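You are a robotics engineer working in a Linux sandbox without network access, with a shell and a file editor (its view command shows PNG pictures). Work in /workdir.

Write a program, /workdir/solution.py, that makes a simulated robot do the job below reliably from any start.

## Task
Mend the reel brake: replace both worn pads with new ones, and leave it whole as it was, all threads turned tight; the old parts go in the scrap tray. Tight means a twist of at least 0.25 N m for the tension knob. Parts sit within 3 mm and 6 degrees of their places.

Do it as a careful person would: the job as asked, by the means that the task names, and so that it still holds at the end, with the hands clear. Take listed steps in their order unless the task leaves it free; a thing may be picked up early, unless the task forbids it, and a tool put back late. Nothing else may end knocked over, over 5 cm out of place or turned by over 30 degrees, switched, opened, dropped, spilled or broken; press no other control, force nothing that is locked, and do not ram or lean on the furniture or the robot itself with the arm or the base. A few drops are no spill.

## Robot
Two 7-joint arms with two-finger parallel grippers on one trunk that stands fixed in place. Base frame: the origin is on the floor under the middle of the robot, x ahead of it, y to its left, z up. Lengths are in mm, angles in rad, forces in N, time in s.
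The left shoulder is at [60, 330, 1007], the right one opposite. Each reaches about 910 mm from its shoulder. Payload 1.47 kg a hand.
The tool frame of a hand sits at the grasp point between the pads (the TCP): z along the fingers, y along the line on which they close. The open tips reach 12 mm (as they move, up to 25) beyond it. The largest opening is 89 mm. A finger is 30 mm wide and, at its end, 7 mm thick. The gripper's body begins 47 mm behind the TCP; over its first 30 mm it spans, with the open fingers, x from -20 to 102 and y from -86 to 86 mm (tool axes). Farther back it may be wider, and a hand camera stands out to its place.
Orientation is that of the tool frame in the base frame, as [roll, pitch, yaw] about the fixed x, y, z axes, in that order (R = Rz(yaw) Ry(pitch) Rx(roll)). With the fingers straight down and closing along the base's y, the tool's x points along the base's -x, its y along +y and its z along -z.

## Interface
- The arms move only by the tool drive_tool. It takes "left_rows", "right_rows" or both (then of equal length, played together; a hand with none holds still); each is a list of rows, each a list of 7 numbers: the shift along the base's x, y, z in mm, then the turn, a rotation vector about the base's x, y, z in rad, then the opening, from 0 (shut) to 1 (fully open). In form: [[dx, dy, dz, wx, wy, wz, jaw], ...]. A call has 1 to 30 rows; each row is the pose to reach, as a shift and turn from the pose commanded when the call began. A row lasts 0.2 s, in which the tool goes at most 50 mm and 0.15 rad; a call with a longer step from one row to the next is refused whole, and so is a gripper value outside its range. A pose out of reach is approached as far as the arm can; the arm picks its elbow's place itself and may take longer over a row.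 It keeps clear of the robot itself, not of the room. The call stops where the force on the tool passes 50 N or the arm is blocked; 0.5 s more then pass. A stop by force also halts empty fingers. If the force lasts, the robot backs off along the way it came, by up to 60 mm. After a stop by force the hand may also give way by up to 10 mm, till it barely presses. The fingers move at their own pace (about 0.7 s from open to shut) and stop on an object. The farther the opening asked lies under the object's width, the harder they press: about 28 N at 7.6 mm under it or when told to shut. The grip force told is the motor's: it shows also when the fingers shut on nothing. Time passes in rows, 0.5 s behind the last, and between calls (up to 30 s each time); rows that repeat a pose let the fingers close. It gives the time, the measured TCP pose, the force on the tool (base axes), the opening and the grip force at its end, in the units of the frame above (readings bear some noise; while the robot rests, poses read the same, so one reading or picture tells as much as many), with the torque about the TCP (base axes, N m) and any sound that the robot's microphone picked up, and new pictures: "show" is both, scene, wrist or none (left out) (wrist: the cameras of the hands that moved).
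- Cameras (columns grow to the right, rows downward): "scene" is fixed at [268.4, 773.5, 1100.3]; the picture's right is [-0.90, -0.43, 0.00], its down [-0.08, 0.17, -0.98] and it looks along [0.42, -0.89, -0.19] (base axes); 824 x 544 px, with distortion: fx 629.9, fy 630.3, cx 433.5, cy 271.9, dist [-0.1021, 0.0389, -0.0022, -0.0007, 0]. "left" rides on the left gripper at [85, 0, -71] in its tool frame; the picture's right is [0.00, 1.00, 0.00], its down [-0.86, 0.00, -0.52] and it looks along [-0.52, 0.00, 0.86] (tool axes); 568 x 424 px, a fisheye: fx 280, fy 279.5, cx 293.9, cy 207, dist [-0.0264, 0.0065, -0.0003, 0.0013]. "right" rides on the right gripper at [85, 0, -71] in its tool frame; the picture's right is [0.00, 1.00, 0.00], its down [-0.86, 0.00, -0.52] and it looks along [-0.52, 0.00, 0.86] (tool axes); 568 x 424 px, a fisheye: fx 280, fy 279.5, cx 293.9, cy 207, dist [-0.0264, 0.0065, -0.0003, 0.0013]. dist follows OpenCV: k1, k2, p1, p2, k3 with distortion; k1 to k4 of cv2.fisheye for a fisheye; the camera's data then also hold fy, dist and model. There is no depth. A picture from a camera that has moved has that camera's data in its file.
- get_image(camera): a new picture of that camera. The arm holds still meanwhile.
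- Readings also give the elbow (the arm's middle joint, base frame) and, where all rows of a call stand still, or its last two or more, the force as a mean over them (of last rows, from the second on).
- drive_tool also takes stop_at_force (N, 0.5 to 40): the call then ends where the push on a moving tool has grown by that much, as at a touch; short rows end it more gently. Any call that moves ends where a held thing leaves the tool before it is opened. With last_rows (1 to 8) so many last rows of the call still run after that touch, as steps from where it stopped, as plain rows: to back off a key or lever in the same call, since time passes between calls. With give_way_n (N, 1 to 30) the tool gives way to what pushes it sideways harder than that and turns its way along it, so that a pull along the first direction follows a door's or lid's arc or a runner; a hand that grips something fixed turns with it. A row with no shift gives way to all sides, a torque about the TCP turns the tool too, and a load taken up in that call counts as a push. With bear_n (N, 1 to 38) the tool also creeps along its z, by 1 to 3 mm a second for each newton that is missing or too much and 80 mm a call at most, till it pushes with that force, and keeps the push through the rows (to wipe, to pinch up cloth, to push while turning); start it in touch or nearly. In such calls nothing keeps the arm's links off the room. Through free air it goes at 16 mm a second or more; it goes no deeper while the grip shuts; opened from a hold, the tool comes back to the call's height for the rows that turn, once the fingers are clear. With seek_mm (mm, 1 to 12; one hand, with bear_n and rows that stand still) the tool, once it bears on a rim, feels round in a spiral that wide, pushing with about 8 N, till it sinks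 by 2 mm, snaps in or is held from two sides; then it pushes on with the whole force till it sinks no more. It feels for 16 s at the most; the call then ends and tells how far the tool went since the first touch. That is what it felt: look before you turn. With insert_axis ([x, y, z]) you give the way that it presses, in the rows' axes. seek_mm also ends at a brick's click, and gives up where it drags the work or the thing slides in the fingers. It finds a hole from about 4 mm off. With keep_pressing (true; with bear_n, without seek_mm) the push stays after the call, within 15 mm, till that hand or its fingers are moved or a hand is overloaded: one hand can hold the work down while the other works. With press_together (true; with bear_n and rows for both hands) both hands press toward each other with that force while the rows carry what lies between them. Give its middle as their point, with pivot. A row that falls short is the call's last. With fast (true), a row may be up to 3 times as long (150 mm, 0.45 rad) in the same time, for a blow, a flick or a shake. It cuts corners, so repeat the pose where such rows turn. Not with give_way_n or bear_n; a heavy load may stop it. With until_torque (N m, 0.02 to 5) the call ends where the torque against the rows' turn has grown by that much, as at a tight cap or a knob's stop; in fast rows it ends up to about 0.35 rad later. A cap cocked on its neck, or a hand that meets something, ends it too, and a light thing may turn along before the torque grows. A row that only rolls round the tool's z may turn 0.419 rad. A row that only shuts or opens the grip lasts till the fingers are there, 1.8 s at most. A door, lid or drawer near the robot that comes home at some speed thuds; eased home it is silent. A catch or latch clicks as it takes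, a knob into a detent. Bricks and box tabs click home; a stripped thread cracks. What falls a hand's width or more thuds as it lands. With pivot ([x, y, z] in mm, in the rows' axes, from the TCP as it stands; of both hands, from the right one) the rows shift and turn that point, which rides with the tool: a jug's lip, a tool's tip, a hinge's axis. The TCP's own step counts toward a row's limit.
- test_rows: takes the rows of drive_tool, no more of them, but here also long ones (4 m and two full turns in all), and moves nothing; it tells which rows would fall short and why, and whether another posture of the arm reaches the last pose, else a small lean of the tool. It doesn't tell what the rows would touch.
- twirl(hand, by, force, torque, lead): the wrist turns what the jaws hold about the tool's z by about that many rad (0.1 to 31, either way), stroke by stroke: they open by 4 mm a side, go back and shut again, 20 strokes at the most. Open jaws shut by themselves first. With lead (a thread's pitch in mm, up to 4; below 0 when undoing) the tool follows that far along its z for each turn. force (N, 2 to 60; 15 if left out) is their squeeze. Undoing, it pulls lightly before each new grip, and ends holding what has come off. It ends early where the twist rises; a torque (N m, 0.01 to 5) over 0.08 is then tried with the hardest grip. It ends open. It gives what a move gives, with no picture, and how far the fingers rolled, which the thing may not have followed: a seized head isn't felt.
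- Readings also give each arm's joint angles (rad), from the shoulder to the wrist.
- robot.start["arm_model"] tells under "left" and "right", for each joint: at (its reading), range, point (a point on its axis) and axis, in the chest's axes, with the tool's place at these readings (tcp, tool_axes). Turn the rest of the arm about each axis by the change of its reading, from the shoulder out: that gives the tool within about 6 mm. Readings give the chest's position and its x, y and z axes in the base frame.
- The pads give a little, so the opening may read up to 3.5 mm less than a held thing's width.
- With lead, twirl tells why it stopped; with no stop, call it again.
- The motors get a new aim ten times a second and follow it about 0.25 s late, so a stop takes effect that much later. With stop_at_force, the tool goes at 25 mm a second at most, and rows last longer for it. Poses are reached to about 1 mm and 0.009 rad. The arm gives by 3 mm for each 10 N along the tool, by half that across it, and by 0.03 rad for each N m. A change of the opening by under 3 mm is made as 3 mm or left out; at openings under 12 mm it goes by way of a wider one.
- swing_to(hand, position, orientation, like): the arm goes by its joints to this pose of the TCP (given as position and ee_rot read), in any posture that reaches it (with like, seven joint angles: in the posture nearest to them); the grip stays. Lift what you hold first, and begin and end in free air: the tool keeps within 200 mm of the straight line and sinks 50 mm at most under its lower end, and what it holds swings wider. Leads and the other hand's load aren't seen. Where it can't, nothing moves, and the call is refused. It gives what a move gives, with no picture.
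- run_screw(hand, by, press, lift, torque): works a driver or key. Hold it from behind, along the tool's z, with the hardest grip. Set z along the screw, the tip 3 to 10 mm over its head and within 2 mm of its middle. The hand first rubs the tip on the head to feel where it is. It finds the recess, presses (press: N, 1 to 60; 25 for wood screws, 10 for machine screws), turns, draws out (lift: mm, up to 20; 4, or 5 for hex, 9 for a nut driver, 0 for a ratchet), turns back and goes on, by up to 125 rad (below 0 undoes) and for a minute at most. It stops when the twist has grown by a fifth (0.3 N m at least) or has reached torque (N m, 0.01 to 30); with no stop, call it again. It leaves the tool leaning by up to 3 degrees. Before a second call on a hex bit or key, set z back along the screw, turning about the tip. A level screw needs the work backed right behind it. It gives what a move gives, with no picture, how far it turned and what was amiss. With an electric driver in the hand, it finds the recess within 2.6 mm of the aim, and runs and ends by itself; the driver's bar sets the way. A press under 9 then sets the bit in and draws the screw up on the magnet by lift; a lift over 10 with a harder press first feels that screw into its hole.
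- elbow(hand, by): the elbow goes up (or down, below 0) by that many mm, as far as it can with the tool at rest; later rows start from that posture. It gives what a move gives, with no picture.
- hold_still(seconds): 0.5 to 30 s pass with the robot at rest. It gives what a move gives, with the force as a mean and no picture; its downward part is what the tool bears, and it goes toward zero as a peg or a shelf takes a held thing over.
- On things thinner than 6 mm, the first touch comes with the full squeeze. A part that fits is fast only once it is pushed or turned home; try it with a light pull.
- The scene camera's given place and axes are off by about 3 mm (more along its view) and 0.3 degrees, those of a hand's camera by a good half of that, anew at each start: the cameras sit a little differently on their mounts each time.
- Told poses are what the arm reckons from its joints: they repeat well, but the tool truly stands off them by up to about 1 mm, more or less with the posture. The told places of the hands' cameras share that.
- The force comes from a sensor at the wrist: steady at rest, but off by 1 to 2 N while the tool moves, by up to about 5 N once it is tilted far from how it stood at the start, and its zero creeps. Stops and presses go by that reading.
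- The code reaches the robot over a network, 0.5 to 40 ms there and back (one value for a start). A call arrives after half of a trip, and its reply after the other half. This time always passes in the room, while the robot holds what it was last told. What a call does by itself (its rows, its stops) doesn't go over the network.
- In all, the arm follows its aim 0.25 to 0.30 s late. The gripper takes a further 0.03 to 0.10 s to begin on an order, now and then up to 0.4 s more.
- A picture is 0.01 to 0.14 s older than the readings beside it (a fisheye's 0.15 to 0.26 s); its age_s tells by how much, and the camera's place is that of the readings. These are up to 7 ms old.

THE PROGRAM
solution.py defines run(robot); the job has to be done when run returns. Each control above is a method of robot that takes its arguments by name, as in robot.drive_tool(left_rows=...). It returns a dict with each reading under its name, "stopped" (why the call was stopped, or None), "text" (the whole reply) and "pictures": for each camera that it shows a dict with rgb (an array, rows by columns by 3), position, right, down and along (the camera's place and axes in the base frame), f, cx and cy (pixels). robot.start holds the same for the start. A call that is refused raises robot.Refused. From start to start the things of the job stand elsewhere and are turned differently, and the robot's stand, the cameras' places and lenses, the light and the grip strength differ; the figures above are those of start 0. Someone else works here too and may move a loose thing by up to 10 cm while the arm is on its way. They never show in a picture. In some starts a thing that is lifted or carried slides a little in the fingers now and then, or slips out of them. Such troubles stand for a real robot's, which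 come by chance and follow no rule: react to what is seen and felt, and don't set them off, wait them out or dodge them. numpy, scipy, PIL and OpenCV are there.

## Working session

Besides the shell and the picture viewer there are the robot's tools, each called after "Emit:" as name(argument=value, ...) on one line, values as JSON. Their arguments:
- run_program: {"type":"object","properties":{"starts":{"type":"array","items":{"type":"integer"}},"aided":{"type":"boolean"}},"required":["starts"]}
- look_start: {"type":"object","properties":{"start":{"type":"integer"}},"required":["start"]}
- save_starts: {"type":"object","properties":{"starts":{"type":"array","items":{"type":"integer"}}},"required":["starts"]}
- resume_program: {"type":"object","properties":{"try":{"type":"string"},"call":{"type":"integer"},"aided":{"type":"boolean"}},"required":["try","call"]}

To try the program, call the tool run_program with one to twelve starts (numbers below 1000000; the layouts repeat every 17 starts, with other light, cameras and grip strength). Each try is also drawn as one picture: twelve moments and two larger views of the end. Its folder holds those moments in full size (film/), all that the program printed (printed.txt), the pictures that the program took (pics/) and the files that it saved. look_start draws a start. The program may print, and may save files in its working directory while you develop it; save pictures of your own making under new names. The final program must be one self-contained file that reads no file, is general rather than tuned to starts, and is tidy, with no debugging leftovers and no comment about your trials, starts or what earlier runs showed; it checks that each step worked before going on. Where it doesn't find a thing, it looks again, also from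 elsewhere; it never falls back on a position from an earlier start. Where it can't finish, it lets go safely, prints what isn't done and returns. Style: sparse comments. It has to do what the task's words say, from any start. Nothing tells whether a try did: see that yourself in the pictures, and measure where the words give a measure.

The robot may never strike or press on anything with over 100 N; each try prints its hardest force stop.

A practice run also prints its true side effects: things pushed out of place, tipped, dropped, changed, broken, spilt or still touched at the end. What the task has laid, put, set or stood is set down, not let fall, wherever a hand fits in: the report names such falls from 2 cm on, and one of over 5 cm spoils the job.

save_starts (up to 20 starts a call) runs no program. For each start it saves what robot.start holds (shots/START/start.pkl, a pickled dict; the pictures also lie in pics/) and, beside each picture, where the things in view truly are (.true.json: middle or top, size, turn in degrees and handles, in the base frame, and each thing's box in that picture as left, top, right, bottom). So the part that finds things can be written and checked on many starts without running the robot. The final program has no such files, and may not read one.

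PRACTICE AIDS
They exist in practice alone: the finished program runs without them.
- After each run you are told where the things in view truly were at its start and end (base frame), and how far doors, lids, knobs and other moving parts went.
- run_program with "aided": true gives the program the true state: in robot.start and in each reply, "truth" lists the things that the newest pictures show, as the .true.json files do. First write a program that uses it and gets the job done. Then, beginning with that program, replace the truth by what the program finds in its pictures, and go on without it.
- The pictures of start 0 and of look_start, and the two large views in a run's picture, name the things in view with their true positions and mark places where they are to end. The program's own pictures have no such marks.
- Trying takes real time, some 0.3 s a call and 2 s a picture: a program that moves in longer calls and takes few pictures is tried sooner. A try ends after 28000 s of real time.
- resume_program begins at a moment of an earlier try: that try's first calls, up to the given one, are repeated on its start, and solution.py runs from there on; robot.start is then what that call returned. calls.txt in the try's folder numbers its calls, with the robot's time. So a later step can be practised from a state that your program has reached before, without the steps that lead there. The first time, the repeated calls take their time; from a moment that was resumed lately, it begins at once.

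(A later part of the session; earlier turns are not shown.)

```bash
    def relief(self, margin, skip=None):
        """The height of everything on the bench, widened by the margin."""
        heights = np.full_like(self.backdrop, BENCH)
        for solid in sorted(self.solids(skip), key=lambda solid: solid[:, 2].max()):
            stamp(heights, solid, solid[:, 2].max())
        return cv2.dilate(np.maximum(heights, self.backdrop), disc(margin))

    def seat(self, part):
        """Where the part's centre lies once it is dropped over the spindle."""
        under = sum(other.kind.height for other in self.parts if other.place == 'spindle' and other is not part)
        return np.r_[self.arm.spindle, FLANGE + under + part.kind.height / 2 + THREAD * (part.kind is KNOB)]

    def place_of(self, part):
        offset = Rot.from_rotvec(-UP * self.tray[2]).apply([*(part.pose[:2] - self.tray[:2]), 0])
        if (abs(offset) < np.subtract(TRAY.half, (24, 24, -1))).all() and part.pose[2] < BENCH + TRAY.height:
            return 'tray'
        standing = not part.pose[3:5].any() and part.pose[2] < TRAY_FLOOR + part.kind.height / 2 + 1
        return 'bench' if standing and apart(part.pose, self.arm.spindle) > 90 else 'loose'

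    # Getting about

    def route(self, goal):
        """A path from straight over the hand to straight over the goal, no higher than it has to be."""
        start, body = self.arm.pose, self.arm.body()
        corners = [start, goal]
        if abs(goal[3] - start[3]) > 1.6:
            corners[1:1] = [np.r_[(start + share * (goal - start))[:3], end[3], 0]
                            for share, end in ((0.25, start), (0.75, goal))]
        path = np.r_[[start], spaced(corners, 20, 0.125)]
        ceiling = np.maximum(self.relief(24) + 12, BENCH + 42)
        need = np.array([max(pose[2] - clearance(ceiling, pose, body), min(start[2], goal[2])) for pose in path])
        need[[0, -1]] = np.maximum(need[[0, -1]], [start[2], goal[2]])
        steps = np.diff(path[:, [0, 1, 3, 4]], axis=0, prepend=path[:1, [0, 1, 3, 4]]) * [1, 1, 60, 60]
        along = np.linalg.norm(steps, axis=1).cumsum()
        path[:, 2] = (need - 1.5 * abs(along[:, None] - along)).max(1)
        path[-1, 2] = need[-1]
        return path

    def travel(self, goal):
        path = self.route(goal)
        if path[0, 2] > self.arm.pose[2] + 1:
            self.arm.follow(path[:1])
        self.arm.follow(path[1:])

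    def in_reach(self, goal):
        path, body = np.r_[self.route(goal), [goal]], self.arm.body()
        leftmost = min(attitude(pose[3:]).apply(body)[:, 1].min() + pose[1] for pose in path[len(path) // 2:])
        return leftmost > self.wall and self.arm.reaches(path)

    def choose(self, options):
        """The first (pose, grip) that the arm can get to, or None."""
        return next((option for option in islice(options, 30) if self.in_reach(option[0])), None)

    def roomy(self, options, body, part):
        """The options in which the body touches nothing but the part, those with most room first."""
        options = list(options)
        for margin in (12, 6, 2):
            relief = self.relief(margin, part)
            clear = [clearance(relief, pose, body) > -0.5 for pose, _ in options]
            yield from (option for option, free in zip(options, clear) if free)
            options = [option for option, free in zip(options, clear) if not free]

    def skews(self):
        return np.roll(SKEWS, -(self.attempt // 2))

    def go_home(self, skew=1.0):
        self.travel(np.r_[self.arm.home, self.arm.skewed(self.arm.home, skew), 0.15])

    def use(self, arm):
        if arm is not self.arm:
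            self.go_home()
            self.arm = arm

    def arms_for(self, part, point):
        usual = self.right if part.kind is WORN_PAD else self.left
        if part.kind is KNOB:
            usual = min(self.arms, key=lambda arm: apart(arm.shoulder, arm.spindle))
        return sorted(self.arms, key=lambda arm: apart(arm.shoulder, point) - 180 * (arm is usual))

    def circle(self, point, count):
        """Views of what lies under the point, from different sides."""
        views = []
        for skew, tilt in STANCES:
            yaw = self.arm.skewed(point, skew)
            pose = np.r_[point - 100 * tilt * heading(yaw), yaw, tilt]
            if len(views) < count and self.in_reach(pose):
                self.travel(pose)
                views.append(self.arm.look())
        return views

    # Finding things

    def survey(self):
        for arm in self.arms:
            arm.shift()
            arm.shift(yaw=arm.skewed(arm.home, 1.0) - arm.pose[3], turn=0.4)
        for skew in (1.0, 2.0, 3.0):
            for self.arm in self.arms:
                self.go_home(skew)
                self.arm.views.append(self.arm.look())
            views = self.left.views + self.right.views
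            base, self.tray, pads = find_brake(views), find_slab(views, TRAY), find_pads(views)
            if base is not None and self.tray is not None and len(pads) == 2:
                break
        else:
            raise Mishap('not all of them are to be seen')
        self.lay_out(base, pads)
        for arm in sorted(self.arms, key=lambda arm: -apart(arm.shoulder, base)):
            self.use(arm)
            for _ in range(2):
                views = self.circle(np.r_[base[:2], SPINDLE_TOP + 38], 4)
                arm.mount, base, quality = calibrate(views, base)
                if quality > 0.55:
                    break
            else:
                raise Mishap('the brake could not be measured')
            arm.spindle = base[:2]
            arm.views += views
            for view in arm.views:
                view.remount(arm.mount)
        self.lay_out(base, pads)
        tray = find_slab(self.right.views, TRAY)
        self.tray = self.tray if tray is None else tray

    def lay_out(self, base, pads):
        for arm in self.arms:
            arm.spindle = base[:2] if arm.spindle is None else arm.spindle
        tops = FLANGE + np.cumsum([kind.height for kind in STACK])
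        self.parts = [Part(kind, [*base[:2], top - kind.height / 2], 'spindle') for kind, top in zip(STACK, tops)]
        self.parts += [Part(NEW_PAD, pad, 'loose') for pad in pads]
        rest = np.concatenate([drum(24, BENCH, REST_TOP) + [*pad[:2], 0] for pad in pads])
        bolts = [drum(7, 0, BASE.height + 5) + [x, y, 0] for x, y in product((-47, 47), repeat=2)]
        plate = box(np.negative(BASE.half), np.add(BASE.half, UP * BASE.height))
        self.fixtures = [rest] + [on_bench(solid, base) for solid in (plate, *bolts)]
        self.inland, self.backdrop = map_bench(self.left.views + self.right.views, self.solids())
        self.wall = GRID[self.inland > 0][:, 1].min() + 15  # a wall runs along the bench's right end

    def find_tray(self):
        self.use(self.right)
        views = []
        for skew in (1.0, 2.0, 3.0):
            self.go_home(skew)
            views.append(self.arm.look().hide(self.column()))
            tray = find_slab(views, TRAY)
            if tray is not None:
                self.tray = tray
                return
        raise Mishap('the tray is not to be seen')

    def cover(self, part):
        """What could be mistaken for the part."""
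        return self.column() + self.things(part) + (self.tray_solids() if part.kind.colour in ('yellow', 'cork') else [])

    def confirm(self, part):
        """Look for the part, standing level, at or near its place; gives how far off it is."""
        view, doubt = self.arm.look(), [5, 5, 0.3, 1e-3, 1e-3]
        pose, quality = fit_part([view], part.kind, part.pose, doubt)
        if quality < 0.6:
            score = likeness([view.hide(self.cover(part))], part.kind, part.pose[2])
            for place in islice(peaks(score * (apart(GRID, part.pose) < 130), 0.2, 0), 1):
                other = fit_part([view], part.kind, np.r_[place, part.pose[2:]], doubt)
                pose, quality = max((pose, quality), other, key=lambda result: result[1])
        if quality < GOOD_FIT:
            part.place = 'lost'
            raise Mishap('it is not where it was')
        moved = apart(pose, part.pose)
        part.pose[[0, 1, 5]] = pose[[0, 1, 5]]
        return moved

    def search(self, part):
        first, second = self.arms_for(part, part.pose)
        last, over = np.r_[part.pose[:2], 960], np.r_[first.spindle, 980]
        stations = ((first, last, 1.0), (first, over, 2.5), (first, over, 4.5),
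                    (first, first.home, 1.0), (second, second.home, 1.0), (second, over, 1.0))
        rejected = []
        for arm, point, skew in stations:
            self.use(arm)
            yaw = arm.skewed(point, skew)
            pose = np.r_[point - 30 * heading(yaw), yaw, 0]
            if not self.in_reach(pose):
                continue
            self.travel(pose)
            score = likeness([arm.look().hide(self.cover(part))], part.kind, BENCH + 4 + part.kind.height / 2)
            score *= (self.inland > 0) * (self.backdrop == BENCH)
            for place in islice(peaks(score - apart(GRID, last) / 3000, 0.2, 50), 3):
                if all(apart(place, other) > 30 for other in rejected):
                    self.use(self.arms_for(part, place)[0])
                    views = [view.hide(self.cover(part)) for view in self.circle(np.r_[place, BENCH + 110], 3)]
                    pose = find_pose(views, part.kind, place) if views else None
                    if pose is not None:
                        part.pose = pose
                        part.place = self.place_of(part)
                        return
                    rejected.append(place)
        part.place, part.pose = 'near spindle', np.r_[self.seat(part), 0, 0, 0]
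        raise Mishap('it is nowhere to be seen')

    # Taking and putting

    def close_on(self, part, pose, grip):
        self.travel(pose)
        self.arm.settle()
        if self.arm.follow([pose], stop_at_force=6) and self.arm.pose[2] > pose[2] + 2:
            raise Mishap('something is in the way of the fingers')
        self.arm.settle()
        self.arm.shut(part, grip)

    def pick_up(self, part, just_seen):
        kind, chosen = part.kind, None
        body, level = hand(kind.width + SPARE), not part.pose[3:5].any()
        usual = spindle_grip(kind, part.pose[2] > REST_TOP and apart(part.pose, self.arm.spindle) > 95)
        for arm in self.arms_for(part, part.pose):
            self.use(arm)
            arm.open(kind.width + SPARE)
            options = [(tool_pose(part.pose, usual, self.grip_yaw(part, skew), usual.level), usual)
                       for skew in self.skews() if level]
            chosen = (self.choose(self.roomy(options, body, part))
                      or self.choose(self.roomy(rescue_grips(part, arm), body, part)))
            if chosen:
                break
        else:
            part.place = 'lost'
            raise Mishap('the fingers cannot get at it')
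        pose, grip = chosen
        if not just_seen:
            self.travel(pose + [0, 0, 85, 0, 0])
            if self.confirm(part) > 8:
                raise Mishap('it has been moved')
            yaw = nearest(part.pose[5], pose[3], LOBE) if kind is KNOB else pose[3]
            pose = tool_pose(part.pose, grip, yaw, pose[4])
        try:
            self.close_on(part, pose, grip)
        except Mishap:
            part.place = 'lost'
            raise

    def grip_yaw(self, part, skew):
        if part.kind is KNOB:
            return nearest(part.pose[5], self.arm.skewed(part.pose, skew + LOBE / 2), LOBE)
        return self.arm.skewed(part.pose, skew)

    def spindle_pose(self, centre, grip):
        options = ((tool_pose(centre, grip, self.arm.skewed(centre, skew), grip.level), grip) for skew in self.skews())
        chosen = self.choose(options)
        if not chosen:
            raise Mishap('the spindle is out of reach')
        return chosen[0]

    def take_off(self, part):
        self.use(self.arms_for(part, self.arm.spindle)[0])
        arm, grip = self.arm, spindle_grip(part.kind, True)
        if part.kind is KNOB:
            self.unscrew(part, grip)
        else:
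            arm.open(part.kind.width + SPARE)
            self.close_on(part, self.spindle_pose(self.seat(part), grip), grip)
        if arm.follow(self.route(arm.pose)[:1], stop_at_force=14):
            arm.settle()
            if arm.follow(self.route(arm.pose)[:1], stop_at_force=20):
                raise Mishap('it sticks on the spindle')

    def set_down(self, part, spots, tilts, floor, gap):
        arm, width = self.arm, part.kind.width
        closed, options = arm.body(), []
        for spot, tilt, skew in product(spots, tilts, self.skews()):
            pose = tool_pose(np.r_[spot[:2], 0], arm.grip, arm.skewed(spot, skew), tilt)
            pose[2] = floor - attitude(pose[3:]).apply(closed)[:, 2].min()
            options.append((pose, spot))
        chosen = self.choose(self.roomy(options, arm.body(width + gap), part))
        if not chosen:
            raise Mishap('there is no room to set it down')
        pose, spot = chosen
        self.travel(pose)
        if not arm.follow([pose - [0, 0, 9, 0, 0]], stop_at_force=3.5):
            raise Mishap('nothing bears it')
        if arm.pose[2] > pose[2] + 7:
            self.fixtures.append(drum(width / 2, BENCH, floor + 7) + [*spot[:2], 0])
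            raise Mishap('something is in the way where it should go')
        arm.open(width + gap)
        part.pose = np.r_[spot[:2], floor + part.kind.height / 2, 0, 0, arm.pose[3]]
        part.place = 'loose'
        arm.shift(85)
        self.confirm(part)

    def park(self, part):
        arm = self.arm
        room, reach = distances(self.relief(0) <= BENCH), apart(GRID, arm.shoulder)
        cost = apart(GRID, arm.spindle) + 4 * np.maximum(100 - room, 0) + 3 * np.maximum(130 - self.inland, 0)
        for point in [arm.spindle] + [other.pose for other in self.parts if other.place == 'loose']:
            cost += 4 * np.maximum(165 - apart(GRID, point), 0)
        own_side = arm.sign * (GRID[..., 1] - arm.spindle[1]) > -30
        allowed = own_side & (room > 45) & (self.inland > 70) & (reach > 380) & (reach < 680)
        spots = list(islice(peaks(np.where(allowed, -cost, -np.inf), -np.inf, 50), 8))
        self.set_down(part, spots, [arm.grip.level], BENCH, 12)
        part.place = self.place_of(part)

    def scrap(self, part):
        if self.attempt:
            self.find_tray()
        spots = on_bench([(x, y, 0) for x, y in product((-34, 34, -38, 38, -30, 30), (0, -10, 10))], self.tray)
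        self.set_down(part, spots, self.arm.grip.level - np.array([0.23, 0, 0.4]), TRAY_FLOOR, 7)
        self.find_tray()
        part.place = self.place_of(part)

    def put_on(self, part):
        """Lower the part over the spindle, feeling round for the way if it lands early."""
        arm, seat = self.arm, self.seat(part)
        if part.kind is KNOB:
            pose = tool_pose(seat, arm.grip, arm.skewed(seat, np.pi) + STROKE / 2, 0)
        else:
            pose = self.spindle_pose(seat, arm.grip)
        self.travel(pose)
        arm.settle()
        tries = [np.zeros(3), np.zeros(3), *(2.4 * heading(np.arange(6) * 2 * np.pi * 5 / 6))]
        for offset in tries:
            arm.follow([np.r_[pose[:2] + offset[:2], arm.pose[2:]]], stop_at_force=8)
            arm.settle()
            if not arm.shift(pose[2] - 6 - arm.pose[2], stop_at_force=5):
                break
            if arm.pose[2] < pose[2] + 5:
                part.place, part.pose = 'near spindle', np.r_[seat, 0, 0, 0]
                if part.kind is KNOB:
                    self.screw_down(part)
                arm.open(part.kind.width + SPARE)
                part.place = 'spindle'
                return
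            arm.shift(3)
        arm.grip = arm.grip._replace(exact=False)
        raise Mishap('it does not go down on its seat')

    # The knob

    def measure_knob(self, part, yaw):
        """Set the knob's height and spin from two views on the spindle; the hand ends over it near this yaw."""
        arm, views = self.arm, []
        for angle in (arm.skewed(arm.spindle, np.pi), yaw):
            self.travel(np.r_[arm.spindle, SPINDLE_TOP + 48, angle, 0])
            views.append(arm.look())
        fits = [fit_part(views, KNOB, np.r_[arm.spindle, KNOB_HOME + rise, 0, 0, 0], [1, 1, 4, 0.02, 0.02])
                for rise in (0, THREAD / 2, THREAD)]
        pose, quality = max(fits, key=lambda result: result[1])
        if quality < GOOD_FIT:
            part.place = 'lost'
            raise Mishap('it is not on the spindle')
        part.pose = np.r_[arm.spindle, pose[2], 0, 0, pose[5]]

    def new_hold(self, part, yaw):
        arm, grip = self.arm, self.arm.grip
        arm.open(KNOB.width + 22)
        part.place = 'near spindle'
        arm.follow([np.r_[arm.spindle, arm.pose[2:]]])
        arm.shift(yaw=nearest(arm.pose[3], yaw, LOBE) - arm.pose[3], turn=0.4)
        arm.settle()
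        arm.shut(part, grip)

    def unscrew(self, part, grip):
        arm, lead = self.arm, PITCH * STROKE / (2 * np.pi)
        start = arm.skewed(arm.spindle, np.pi) - STROKE / 2
        arm.open(KNOB.width + 22)
        self.measure_knob(part, start)
        self.close_on(part, tool_pose(part.pose, grip, nearest(part.pose[5], start, LOBE), 0), grip)
        arm.shift(yaw=0.15, turn=0.05)
        for _ in range(16):
            arm.shift(lead, start + STROKE - arm.pose[3], turn=0.4)
            part.pose[2] += lead
            held = arm.pose.copy()
            if part.pose[2] > KNOB_HOME + THREAD - 2.5:
                if not arm.shift(7, stop_at_force=6):
                    return
                arm.follow([held])
            self.new_hold(part, start)
        raise Mishap('it does not come off')

    def screw_down(self, part):
        arm, lead = self.arm, PITCH * STROKE / (2 * np.pi)
        start = arm.pose[3]
        for _ in range(16):
            if arm.shift(-lead, -STROKE, turn=0.3, until_torque=TIGHT) and self.twist_tight():
                break
            self.new_hold(part, start)
        else:
            raise Mishap('it does not come tight')
        arm.open(KNOB.width + 22)
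        part.place = 'near spindle'
        self.measure_knob(part, arm.skewed(arm.spindle, 1.0))
        if abs(part.pose[2] - KNOB_HOME) > 3:
            part.place = 'near spindle'
            raise Mishap('it jams before it is down')

    def twist_tight(self):
        for _ in range(10):
            self.arm.shift(yaw=-0.015)
            self.arm.read(self.robot.hold_still(seconds=0.5))
            if self.arm.twist > TIGHT:
                return True
        return False

    # The whole

    def recover(self, part):
        arm = self.arm
        if arm.load and not arm.holds():
            centre = arm.position + arm.turn.apply(arm.grip.centre)
            arm.load, part.place, part.pose = None, 'lost', np.r_[centre, 0, 0, 0]
            if apart(centre, arm.spindle) < 12:
                part.place, part.pose[:3] = 'near spindle', self.seat(part)
        if arm.load:
            part.place = 'hand'
        else:
            arm.open(max(arm.opening, part.kind.width + 12))
        arm.follow(self.route(arm.pose)[:1], stop_at_force=15)

    def bring(self, part, goal):
        trouble = None
        for self.attempt in range(ATTEMPTS):
            try:
                if trouble:
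                    self.recover(part)
                trouble, lost = None, part.place == 'lost'
                if lost:
                    self.search(part)
                if part.place == 'near spindle' or part.place == 'spindle' != goal:
                    self.take_off(part)
                elif part.place not in (goal, 'hand'):
                    self.pick_up(part, lost)
                if part.place == 'hand':
                    if goal == 'spindle' and self.arm.grip.exact:
                        self.put_on(part)
                    elif goal == 'tray' and self.arm is self.right:
                        self.scrap(part)
                    else:
                        self.park(part)
                if part.place == goal:
                    return
            except (Mishap, self.robot.Refused) as error:
                trouble = error
        raise Mishap(trouble or 'it does not stay there')

    def mend(self):
        self.survey()
        stack, fresh = self.parts[:len(STACK)], self.parts[len(STACK):]
        steps = [(part, 'tray' if part.kind is WORN_PAD else 'bench') for part in reversed(stack)]
        steps += [(fresh.pop() if part.kind is WORN_PAD else part, 'spindle') for part in stack]
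        self.to_do = [f'{part.kind.name} to the {goal}' for part, goal in steps]
        for part, goal in steps:
            self.bring(part, goal)
            self.to_do.pop(0)

    def withdraw(self):
        part = self.arm.load
        for step in (self.recover, self.park) if part else ():
            try:
                if self.arm.load:
                    step(part)
            except (Mishap, self.robot.Refused):
                continue
        if self.arm.load:
            self.arm.shift(BENCH - self.arm.pose[2], stop_at_force=4)
            self.arm.open(part.kind.width + SPARE)
        self.go_home()


def run(robot):
    job = Job(robot)
    for stage in (job.mend, job.withdraw):
        try:
            stage()
        except (Mishap, robot.Refused) as error:
            print('Stopped:', error)
    print('Not done: ' + '; '.join(job.to_do) if job.to_do else 'The brake is mended.')
E
cat > h_log.py <<'E'


# ======== dev harness
import pickle as _pk, functools as _ft, traceback as _tb
np.set_printoptions(precision=1, suppress=True, linewidth=200)
_LOG, _T, _SAVE = [], [0.0], True
def _wrap(owner, name, after=None, before=None):
    f = owner[name] if isinstance(owner, dict) else getattr(owner, name)
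    @_ft.wraps(f)
    def g(*a, **k):
        if before: before(*a, **k)
        r = f(*a, **k)
        if after: after(r, *a, **k)
        return r
    if isinstance(owner, dict): owner[name] = g
    else: setattr(owner, name, g)
def _p(*a): print('%5.0f' % _T[0], *a)
def _read(r, s, reply):
    _T[0] = reply['time']; s.reply = reply
    s.f = np.array(reply[s.side + '_force']); s.m = np.array(reply[s.side + '_moment']); s.q = np.array(reply[s.side + '_joint angles'])
    extra = [l for l in reply['text'].split('\n') if 'sound' in l or 'heard' in l or 'short' in l]
    if extra: _p('!! TEXT', extra)
_wrap(Arm, 'read', _read)
_TAG = ['']
def _view(r, s, reply):
    if _SAVE: _LOG.append(dict(tag=_TAG[0], side=s.side, pic=reply['pictures'][s.side], truth=reply.get('truth'), p=s.position, R=s.turn.as_matrix(), opening=s.opening, t=_T[0], mount=s.mount.copy()))
    s.truth = reply.get('truth') or []
_wrap(Arm, 'view', _view)
def _play(r, s, poses, **k):
    e = s.position - s.aim[0]
    if np.linalg.norm(e) > 3.5 or np.linalg.norm(s.f) > 15: _p('!! off', _TAG[0], s.side, s.pose, 'e', e, 'f', s.f, k)
    if _TAG[0] in _VERBOSE and (k or len(poses) > 5): _p('   ', s.pose, 'e', e, 'f', s.f, 'm', np.round(s.m * 100), 'o', s.opening, k, r)
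_VERBOSE = ()
_wrap(Arm, 'play', _play)
_init = Mishap.__init__
def _mis(s, *a): _init(s, *a); _p('!! MISHAP', _TAG[0], *a)
Mishap.__init__ = _mis
def _true(arm, part):
    nm = {'new pad': 'brake pad'}.get(part.kind.name, part.kind.name)
    c = [t for t in arm.truth if t['name'] == nm]
    if not c: return ''
    t = min(c, key=lambda t: np.linalg.norm(t['centre'] - part.pose[:3]))
    return 'err %s tilt %s' % (part.pose[:3] - t['centre'], t['tilt'])
for _n in ('survey', 'find_tray', 'search', 'pick_up', 'take_off', 'park', 'scrap', 'put_on', 'unscrew', 'screw_down', 'twist_tight', 'recover', 'withdraw'):
    _wrap(Job, _n, before=lambda s, *a, _n=_n: _TAG.__setitem__(0, _n))
_wrap(Job, 'confirm', lambda r, s, part: _p('  confirm', part.kind.name, part.pose[:3], 'moved %.1f q %.2f' % (r, _Q[0]), _true(s.arm, part)))
_Q = [0]
_wrap(globals(), 'fit_part', lambda r, *a: _Q.__setitem__(0, r[1]))
_wrap(globals(), 'calibrate', lambda r, v, b: _p('calib', len(v), r[0], r[1][:2], '%.2f' % r[2]))
_wrap(globals(), 'find_pose', lambda r, v, k, near: _p('  find_pose', len(v), near, None if r is None else (r[:3], np.degrees(r[3:]))))
_wrap(Job, 'survey', lambda r, s: _p('tray', s.tray * [1, 1, 57.3], 'wall', s.wall, 'pads', [p.pose[:2] for p in s.parts[7:]]))
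_wrap(Job, 'find_tray', lambda r, s: _p('  tray', s.tray * [1, 1, 57.3]))
_wrap(Job, 'search', lambda r, s, part: _p('  found', part.place, _true(s.arm, part)))
_wrap(Job, 'measure_knob', lambda r, s, part, yaw: _p('  knob', part.pose[2].round(1), np.degrees(part.pose[5]).round(1), _true(s.arm, part)))
def _rel(a): return np.degrees(a.sign * (a.skewed(a.pose, 0) - a.pose[3])).round()
_wrap(Job, 'close_on', lambda r, s, part, pose, grip: _p('  grip', s.arm.side[0], part.kind.name, 'o', s.arm.opening, 'rel', _rel(s.arm), 'tilt', pose[4], 'level %.2f' % grip.level, 'f', s.arm.f))
_wrap(Job, 'put_on', lambda r, s, part: _p('  on', part.kind.name, 'touches', _TOUCH), lambda s, part: _TOUCH.clear())
_TOUCH = []
_wrap(Arm, 'play', lambda r, s, poses, **k: r and _TAG[0] == 'put_on' and _TOUCH.append(round(float((s.position + s.turn.apply(s.grip.centre))[2] - s.load.kind.height / 2), 1)))
_wrap(Job, 'twist_tight', lambda r, s: _p('  tight', r, s.arm.twist, s.arm.pose))
_run = run
def run(robot):
    try: _run(robot)
    except Exception: print('!! CRASH', _tb.format_exc()[-900:])
    finally:
        _p('end')
        if _SAVE: _pk.dump(_LOG, open('log.pkl', 'wb'))
E
cd ..; cat > mk.sh <<'E'
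#!/bin/bash
# usage: mk.sh [harness files...]
cd /workdir/src; cat a_vision.py b_job.py "$@" > ../solution.py; cat a_vision.py b_job.py > ../dev/full.py; python -m py_compile ../solution.py
E
chmod +x mk.sh; ./mk.sh; wc -l solution.py
cat > dev/u8.py <<'E'
# offline planning on the saved starts with a stub robot
import sys,pickle,time; sys.path.insert(0,'/workdir/dev')
from full import *
np.set_printoptions(precision=0,suppress=True,linewidth=200)
class Stub:
    Refused=KeyError
    def __init__(s,st): s.start=st
ims=[]
for n in range(17):
    st=pickle.load(open(f'/workdir/shots/{n}/start.pkl','rb')); J=Job(Stub(st))
    V=J.left.views+J.right.views
    base,J.tray,pads=find_brake(V),find_slab(V,TRAY),find_pads(V); J.lay_out(base,pads)
    for a in J.arms: a.reaches=lambda p:True; a.pose=np.r_[a.home,a.skewed(a.home,1.),.15]
    out=[]
    class Done(Exception): pass
    def trav(goal): raise Done(goal)
    J.travel=trav
    for part in J.parts[6::-1]:
        a=J.arm=J.arms_for(part,base)[0]; a.load=part; a.grip=spindle_grip(part.kind,True); a.opening=part.kind.width; part.place='hand'
        try: (J.scrap if part.kind is WORN_PAD else J.park)(part)
        except Done as d:
            g=d.args[0]; c=g[:3]+attitude(g[3:]).apply(a.grip.centre); part.pose=np.r_[c[:2],(744 if part.kind is WORN_PAD else 740)+part.kind.height/2,0,0,0]; part.place='bench'
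            m=[m for m in (12,6,2) if clearance(J.relief(m,part),g,a.body(part.kind.width+7))>-.5]
            out.append(f"{part.kind.name.split()[-1]}:{a.side[0]}{np.degrees(a.sign*(a.skewed(c,0)-g[3])):.0f}/{g[4]:.1f}/m{m[0]}")
        except Mishap as e: out.append('FAIL '+str(e))
        a.load=None
    J.arm=J.left
    for part in J.parts[7:]:
        u=spindle_grip(NEW_PAD,True); o=[(tool_pose(part.pose,u,J.grip_yaw(part,k),u.level),k) for k in SKEWS]
        out.append('pad'+str(np.degrees([k for _,k in J.roomy(o,hand(72),part)][:3])))
    print(n,J.wall,*out)
    H=J.relief(0); im=np.dstack([np.clip((H-740)*6,0,255),np.clip(H-740,0,255),(J.inland>0)*90.]).astype(np.uint8)
    ims.append(cv2.resize(im[::-1,::-1],None,fx=.5,fy=.5,interpolation=cv2.INTER_AREA))
from u1 import sheet; sheet(ims,4)
E
cd dev; time python u8.py
```

```text
1075 solution.py
0 -479.0 knob:l50/0.0/m12 collar:l50/0.6/m12 spring:l50/0.6/m12 plate:l50/0.6/m12 pad:r65/0.2/m6 disc:l50/0.6/m12 pad:r25/0.2/m6 pad[50. 65. 80.] pad[50. 65. 80.]
1 -527.0 knob:l50/0.0/m12 collar:l50/0.6/m12 spring:l50/0.6/m12 plate:l50/0.6/m12 pad:r65/0.2/m6 disc:l50/0.6/m12 pad:r25/0.2/m6 pad[50. 65. 80.] pad[50. 65. 80.]
2 -525.0 knob:l50/0.0/m12 collar:l50/0.6/m12 spring:l50/0.6/m12 plate:l50/0.6/m12 pad:r35/0.2/m6 disc:l50/0.6/m12 pad:r125/0.4/m6 pad[50. 65. 80.] pad[50. 65. 80.]
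3 -537.0 knob:l50/0.0/m12 collar:l50/0.6/m12 spring:l50/0.6/m12 plate:l50/0.6/m12 pad:r50/0.2/m6 disc:l50/0.6/m12 pad:r95/0.2/m6 pad[50. 65. 80.] pad[50. 65. 80.]
4 -535.0 knob:l50/0.0/m12 collar:l50/0.6/m12 spring:l50/0.6/m12 plate:l50/0.6/m12 pad:r65/0.2/m6 disc:l50/0.6/m12 pad:r95/0.2/m6 pad[50. 65. 80.] pad[50. 65. 80.]
5 -481.0 knob:l50/0.0/m12 collar:l50/0.6/m12 spring:l50/0.6/m12 plate:l50/0.6/m12 pad:r95/0.2/m6 disc:l50/0.6/m12 pad:r50/0.2/m6 pad[50. 65. 80.] pad[50. 65. 80.]
6 -589.0 knob:r50/0.0/m12 collar:l50/0.6/m12 spring:l50/0.6/m12 plate:l50/0.6/m12 pad:r35/0.2/m6 disc:l50/0.6/m12 pad:r125/0.2/m6 pad[50. 65. 80.] pad[50. 65. 80.]
7 -535.0 knob:l50/0.0/m12 collar:l50/0.6/m12 spring:l50/0.6/m12 plate:l50/0.6/m12 pad:r35/0.2/m6 disc:l50/0.6/m12 pad:r125/0.2/m6 pad[50. 65. 80.] pad[35. 25. 50.]
8 -483.0 knob:l50/0.0/m12 collar:l50/0.6/m12 spring:l50/0.6/m12 plate:l50/0.6/m12 pad:r110/0.4/m6 disc:l50/0.6/m12 pad:r65/0.2/m6 pad[50. 65. 80.] pad[50. 65. 80.]
9 -585.0 knob:r50/0.0/m12 collar:l50/0.6/m12 spring:l80/0.6/m12 plate:l50/0.6/m12 pad:r80/0.2/m12 disc:l50/0.6/m12 pad:r110/0.4/m6 pad[50. 65. 80.] pad[50. 65. 80.]
10 -541.0 knob:l50/0.0/m12 collar:l50/0.6/m12 spring:l50/0.6/m12 plate:l50/0.6/m12 pad:r25/0.4/m6 disc:l50/0.6/m12 pad:r25/0.2/m6 pad[50. 65. 80.] pad[50. 65. 80.]
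11 -539.0 knob:l50/0.0/m12 collar:l50/0.6/m12 spring:l50/0.6/m12 plate:l50/0.6/m12 pad:r50/0.2/m6 disc:l25/0.6/m12 pad:r125/0.2/m6 pad[50. 65. 80.] pad[50. 65. 80.]
12 -481.0 knob:l50/0.0/m12 collar:l50/0.6/m12 spring:l50/0.6/m12 plate:l35/0.6/m12 pad:r35/0.4/m6 disc:l50/0.6/m12 pad:r125/0.2/m6 pad[50. 65. 80.] pad[50. 65. 80.]
13 -581.0 knob:r50/0.0/m12 collar:l50/0.6/m12 spring:l25/0.6/m12 plate:l50/0.6/m12 pad:r35/0.4/m6 disc:l50/0.6/m12 pad:r35/0.4/m6 pad[50. 65. 80.] pad[50. 65. 80.]
14 -499.0 knob:l50/0.0/m12 collar:l50/0.6/m12 spring:l50/0.6/m12 plate:l50/0.6/m12 pad:r125/0.4/m6 disc:l50/0.6/m12 pad:r125/0.4/m6 pad[50. 65. 80.] pad[50. 65. 80.]
15 -489.0 knob:l50/0.0/m12 collar:l50/0.6/m12 spring:l50/0.6/m12 plate:l50/0.6/m12 pad:r110/0.4/m6 disc:l50/0.6/m12 pad:r95/0.4/m6 pad[50. 65. 80.] pad[25. 50. 35.]
16 -495.0 knob:l50/0.0/m12 collar:l50/0.6/m12 spring:l50/0.6/m12 plate:l50/0.6/m12 pad:r50/0.2/m6 disc:l50/0.6/m12 pad:r125/0.2/m6 pad[50. 65. 80.] pad[50. 65. 80.]
real	0m27.456s
user	0m26.719s
sys	0m1.100s
```

View /workdir/pics/z.png

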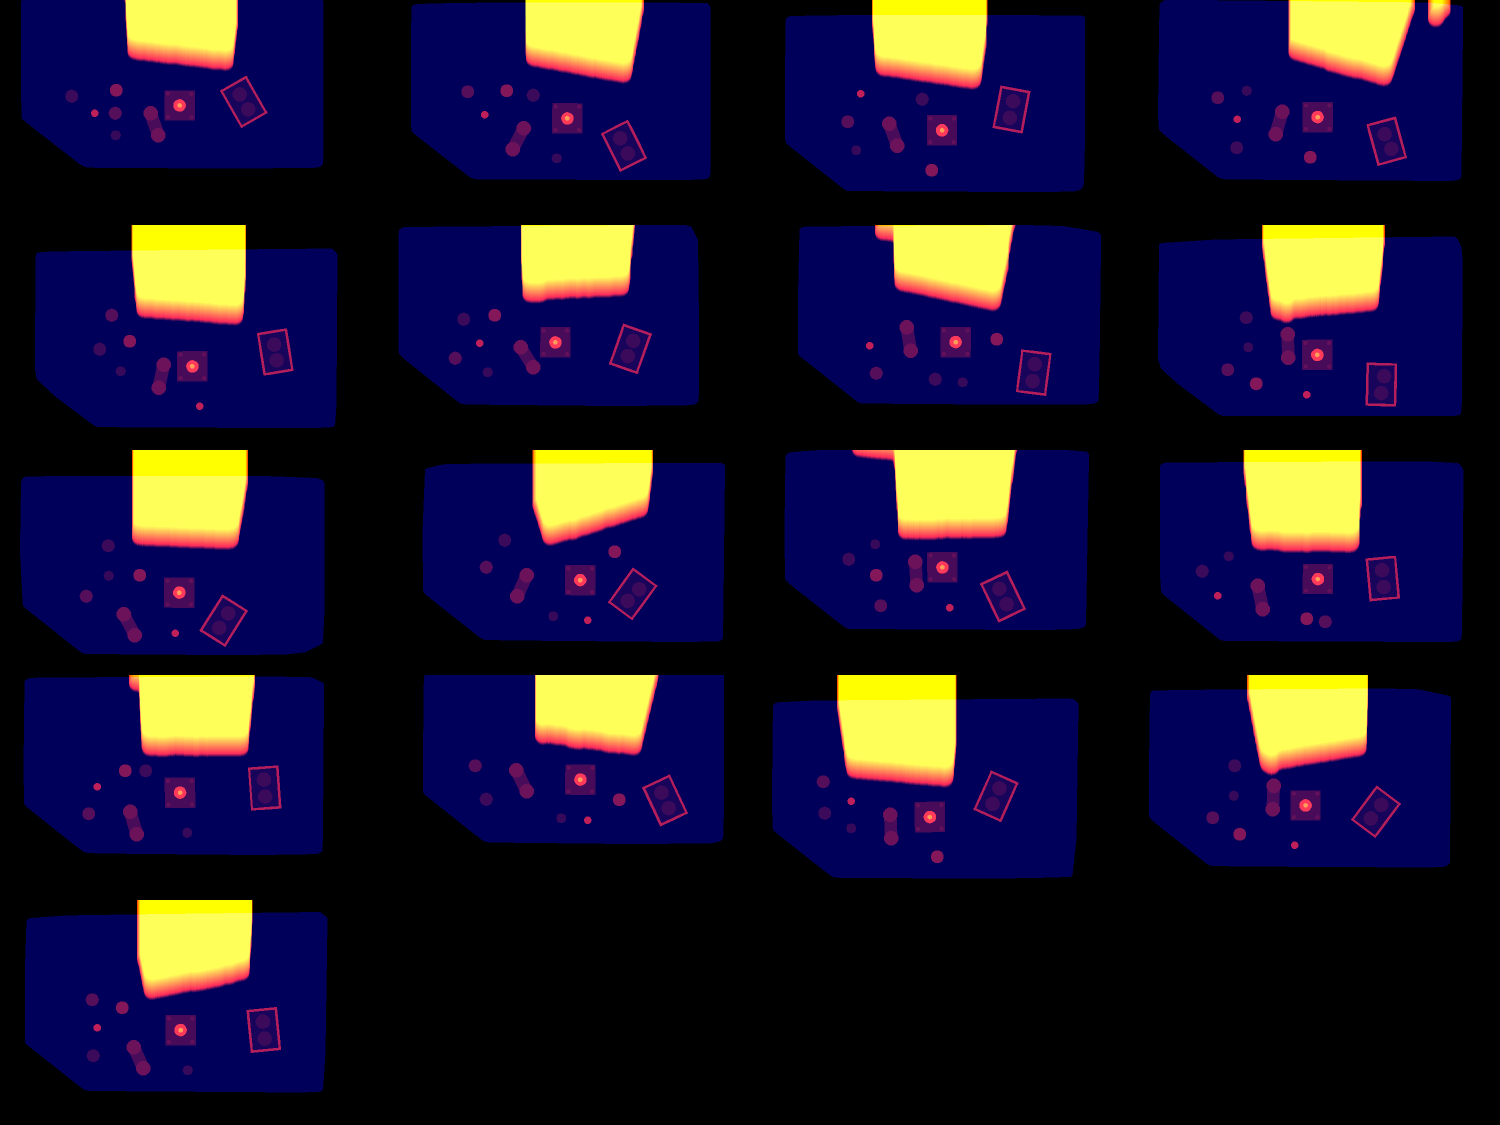

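```bash
cd /workdir; sed -i "s/^_VERBOSE = ()/_VERBOSE = ('screw_down','twist_tight')/" src/h_log.py; ./mk.sh h_log.py
```

```text
(no output)
```

Emit:
run_program(starts=[0,6], aided=true)

```text
start 0: the program ran to its end; ended at 401 s after 238 calls; force stops 0; side effects: pressed on wallx- with the arm or base; picture: runs/013_start0/film.png
truly, at the start (base frame, mm): brake pad middle [559.0, 165.0, 755.0], turned -72.0 degrees; brake disc middle [680.0, 80.0, 811.0], turned -90.0 degrees; brake pad middle [648.0, 195.0, 755.0], turned -72.0 degrees; pressure plate middle [680.0, 80.0, 829.0], turned -90.0 degrees; coil spring middle [680.0, 80.0, 850.0], turned -90.0 degrees; spring collar middle [680.0, 80.0, 870.0], turned -90.0 degrees; tension knob middle [680.0, 80.0, 886.0], turned -90.0 degrees; worn pad middle [680.0, 80.0, 801.0], turned -90.0 degrees; worn pad middle [680.0, 80.0, 821.0], turned -90.0 degrees; scrap tray top [694.0, -178.0, 744.0], turned -62.0 degrees
truly, at the end (base frame, mm): brake pad middle [559.0, 165.0, 755.0], turned -72.0 degrees; brake disc middle [519.0, 50.0, 747.0], turned -83.0 degrees; brake pad middle [648.0, 195.0, 755.0], turned -72.0 degrees; pressure plate middle [716.0, 507.0, 745.0], turned -51.0 degrees; coil spring middle [645.0, 416.0, 756.0], turned -59.0 degrees; spring collar middle [557.0, 334.0, 744.0], turned -66.0 degrees; tension knob middle [739.0, 334.0, 751.0], turned -49.0 degrees; worn pad middle [572.0, -64.0, 743.0], turned -113.0 degrees; worn pad middle [673.0, -188.0, 747.0], turned -122.0 degrees; scrap tray top [697.0, -175.0, 744.0], turned -61.0 degrees; scrap tray middle [697.0, -175.0, 755.0], turned -61.0 degrees; pad rest middle [603.0, 180.0,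 746.0], turned -72.0 degrees
; the commanded pose is now the measured one
  376 !! MISHAP find_tray stopped in row 3 (right hand): the arm was blocked (forearm on something outside); the commanded pose is now the measured one
  378 !! MISHAP find_tray stopped in row 2 (right hand): the arm was blocked (forearm on something outside); the commanded pose is now the measured one
  379 !! off recover right [ 519.2 -309.7 1013.6    1.     0.2] e [ 0.4  3.2 -2.2] f [-0.4  0.2  1.4] {'stop_at_force': 15}
  380 !! MISHAP find_tray stopped in row 2 (right hand): the arm was blocked (forearm on something outside); the commanded pose is now the measured one
  382 !! MISHAP find_tray stopped in row 2 (right hand): the arm was blocked (forearm on something outside); the commanded pose is now the measured one
  382 !! off recover right [ 518.9 -309.9 1014.2    1.     0.2] e [ 0.4  3.4 -1.1] f [-0.5  0.2  1.4] {'stop_at_force': 15}
  383 !! MISHAP find_tray stopped in row 2 (right hand): the arm was blocked (forearm on something outside); the commanded pose is now the measured one
  385 !! MISHAP find_tray stopped in row 2 (right hand): the arm was blocked (forearm on something outside); the commanded pose is now the measured one
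  386 !! off recover right [ 518.3 -310.3 1015.2    1.     0.2] e [ 0.3  3.8 -0.1] f [-0.3  0.3  1.3] {'stop_at_force': 15}
  387 !! MISHAP find_tray stopped in row 2 (right hand): the arm was blocked (forearm on something outside); the commanded pose is now the measured one
  387 !! MISHAP find_tray stopped in row 2 (right hand): the arm was blocked (forearm on something outside); the commanded pose is now the measured one
Stopped: stopped in row 2 (right hand): the arm was blocked (forearm on something outside); the commanded pose is now the measured one
  388 !! off recover right [ 517.9 -310.6 1015.9    1.     0.2] e [-0.   4.3 -1.2] f [-0.4 -0.3  1. ] {'stop_at_force': 15}
  398   confirm worn pad [571.  -63.8 743. ] moved 1.0 q 0.85 err [-1.   0.2  0. ] tilt 0
  402 !! MISHAP park stopped in row 17 (right hand): the arm was blocked (forearm on something outside); the commanded pose is now the measured one
Stopped: stopped in row 17 (right hand): the arm was blocked (forearm on something outside); the commanded pose is now the measured one
Not done: worn pad to the tray; new pad to the spindle; brake disc to the spindle; new pad to the spindle; pressure plate to the spindle; coil spring to the spindle; spring collar to the spindle; tension knob to the spindle
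  402 end

start 6: the program ran to its end; ended at 833 s after 523 calls; force stops 0; side effects: none; picture: runs/013_start6/film.png
truly, at the start (base frame, mm): brake pad middle [595.0, 158.0, 755.0], turned -80.0 degrees; brake disc middle [630.0, -20.0, 811.0], turned -90.0 degrees; brake pad middle [688.0, 175.0, 755.0], turned -80.0 degrees; pressure plate middle [630.0, -20.0, 829.0], turned -90.0 degrees; coil spring middle [630.0, -20.0, 850.0], turned -90.0 degrees; spring collar middle [630.0, -20.0, 870.0], turned -90.0 degrees; tension knob middle [630.0, -20.0, 886.0], turned -90.0 degrees; worn pad middle [630.0, -20.0, 801.0], turned -90.0 degrees; worn pad middle [630.0, -20.0, 821.0], turned -90.0 degrees; scrap tray top [508.0, -333.0, 744.0], turned -97.0 degrees
truly, at the end (base frame, mm): brake pad middle [630.0, -21.0, 821.0], turned -95.0 degrees; brake disc middle [630.0, -20.0, 811.0], turned -91.0 degrees; brake pad middle [631.0, -20.0, 801.0], turned -97.0 degrees; pressure plate middle [515.0, 301.0, 777.0], turned -67.0 degrees; coil spring middle [515.0, 300.0, 756.0], turned -62.0 degrees; spring collar middle [472.0, 27.0, 744.0], turned -97.0 degrees; tension knob middle [640.0, -184.0, 751.0], turned -116.0 degrees; worn pad middle [544.0, -336.0, 747.0], turned -40.0 degrees; worn pad middle [473.0, -339.0, 747.0], turned -116.0 degrees; scrap tray top [509.0, -331.0, 744.0], turned -97.0 degrees; scrap tray middle [509.0, -331.0, 755.0], turned -97.0 degrees; pad rest middle [642.0, 166.0, 746.0], turned -80.0 degrees
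sure plate [629.4 325.6 745. ] moved 1.4 q 0.85 err [ 0.4 -0.4  0. ] tilt 0
  289   grip r worn pad o 54.8 rel 50.0 tilt 0.63 level 0.63 f [-0.1  0.6  0.4]
  304   confirm worn pad [ 474.2 -339.2  747. ] moved 1.1 q 0.60 err [ 1.2 -0.2  0. ] tilt 0
  309   tray [ 509.4 -331.6   -7.5]
  323   grip l brake disc o 49.2 rel 50.0 tilt 0.63 level 0.63 f [-1.8  1.6  0.9]
  340   confirm brake disc [737.3 391.6 747. ] moved 1.3 q 0.76 err [ 0.3 -0.4  0. ] tilt 0
  354   grip r worn pad o 54.8 rel 50.0 tilt 0.63 level 0.63 f [0.1 0.5 0.5]
  370   confirm worn pad [ 543.9 -336.6  747. ] moved 1.0 q 0.65 err [-0.1 -0.6  0. ] tilt 0
  374   tray [ 509.2 -331.5   -7.5]
  382   confirm new pad [688.5 174.6 755. ] moved 2.6 q 0.86 err [ 0.5 -0.4  0. ] tilt 0
  388   grip l new pad o 54.0 rel 50.0 tilt 0.63 level 0.63 f [-1.9  1.8  1.3]
  400   on new pad touches [797.9]
  408   confirm brake disc [737.5 391.7 747. ] moved 0.3 q 0.68 err [ 0.5 -0.3  0. ] tilt 0
  415   grip l brake disc o 49.2 rel 50.0 tilt 0.63 level 0.63 f [-2.1  1.5  0.9]
  429   on brake disc touches [803.2]
  434   confirm new pad [595.8 157.4 755. ] moved 1.4 q 0.85 err [ 0.8 -0.6  0. ] tilt 0
  440   grip l new pad o 54.8 rel 50.0 tilt 0.63 level 0.63 f [-2.   1.5  0.8]
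  450   on new pad touches [817.5]
  457   confirm pressure plate [629.2 325.5 745. ] moved 0.2 q 0.79 err [ 0.2 -0.5  0. ] tilt 0
  463   grip l pressure plate o 49.2 rel 50.0 tilt 0.63 level 0.63 f [-1.5  1.7  1.2]
  475   on pressure plate touches [824.0]
  483   confirm coil spring [515.7 299.2 756. ] moved 0.5 q 0.77 err [ 0.7 -0.8  0. ] tilt 0
  486 !! MISHAP pick_up something is in the way of the fingers
  504   find_pose 3 [522. 290.] None
  534 !! MISHAP search it is nowhere to be seen
  550 !! MISHAP take_off the fingers did not shut on it
  592   find_pose 3 [530. 284.] None
  608 !! MISHAP search it is nowhere to be seen
  625 !! MISHAP take_off the fingers did not shut on it
  661   find_pose 3 [512. 294.] None
  680 !! MISHAP search it is nowhere to be seen
  699 !! MISHAP take_off the fingers did not shut on it
  738   find_pose 3 [530. 284.] None
  755 !! MISHAP search it is nowhere to be seen
  771 !! MISHAP take_off the fingers did not shut on it
  812   find_pose 3 [530. 286.] None
  829 !! MISHAP search it is nowhere to be seen
  829 !! MISHAP search it is nowhere to be seen
Stopped: it is nowhere to be seen
Not done: coil spring to the spindle; spring collar to the spindle; tension knob to the spindle
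  832 end
```

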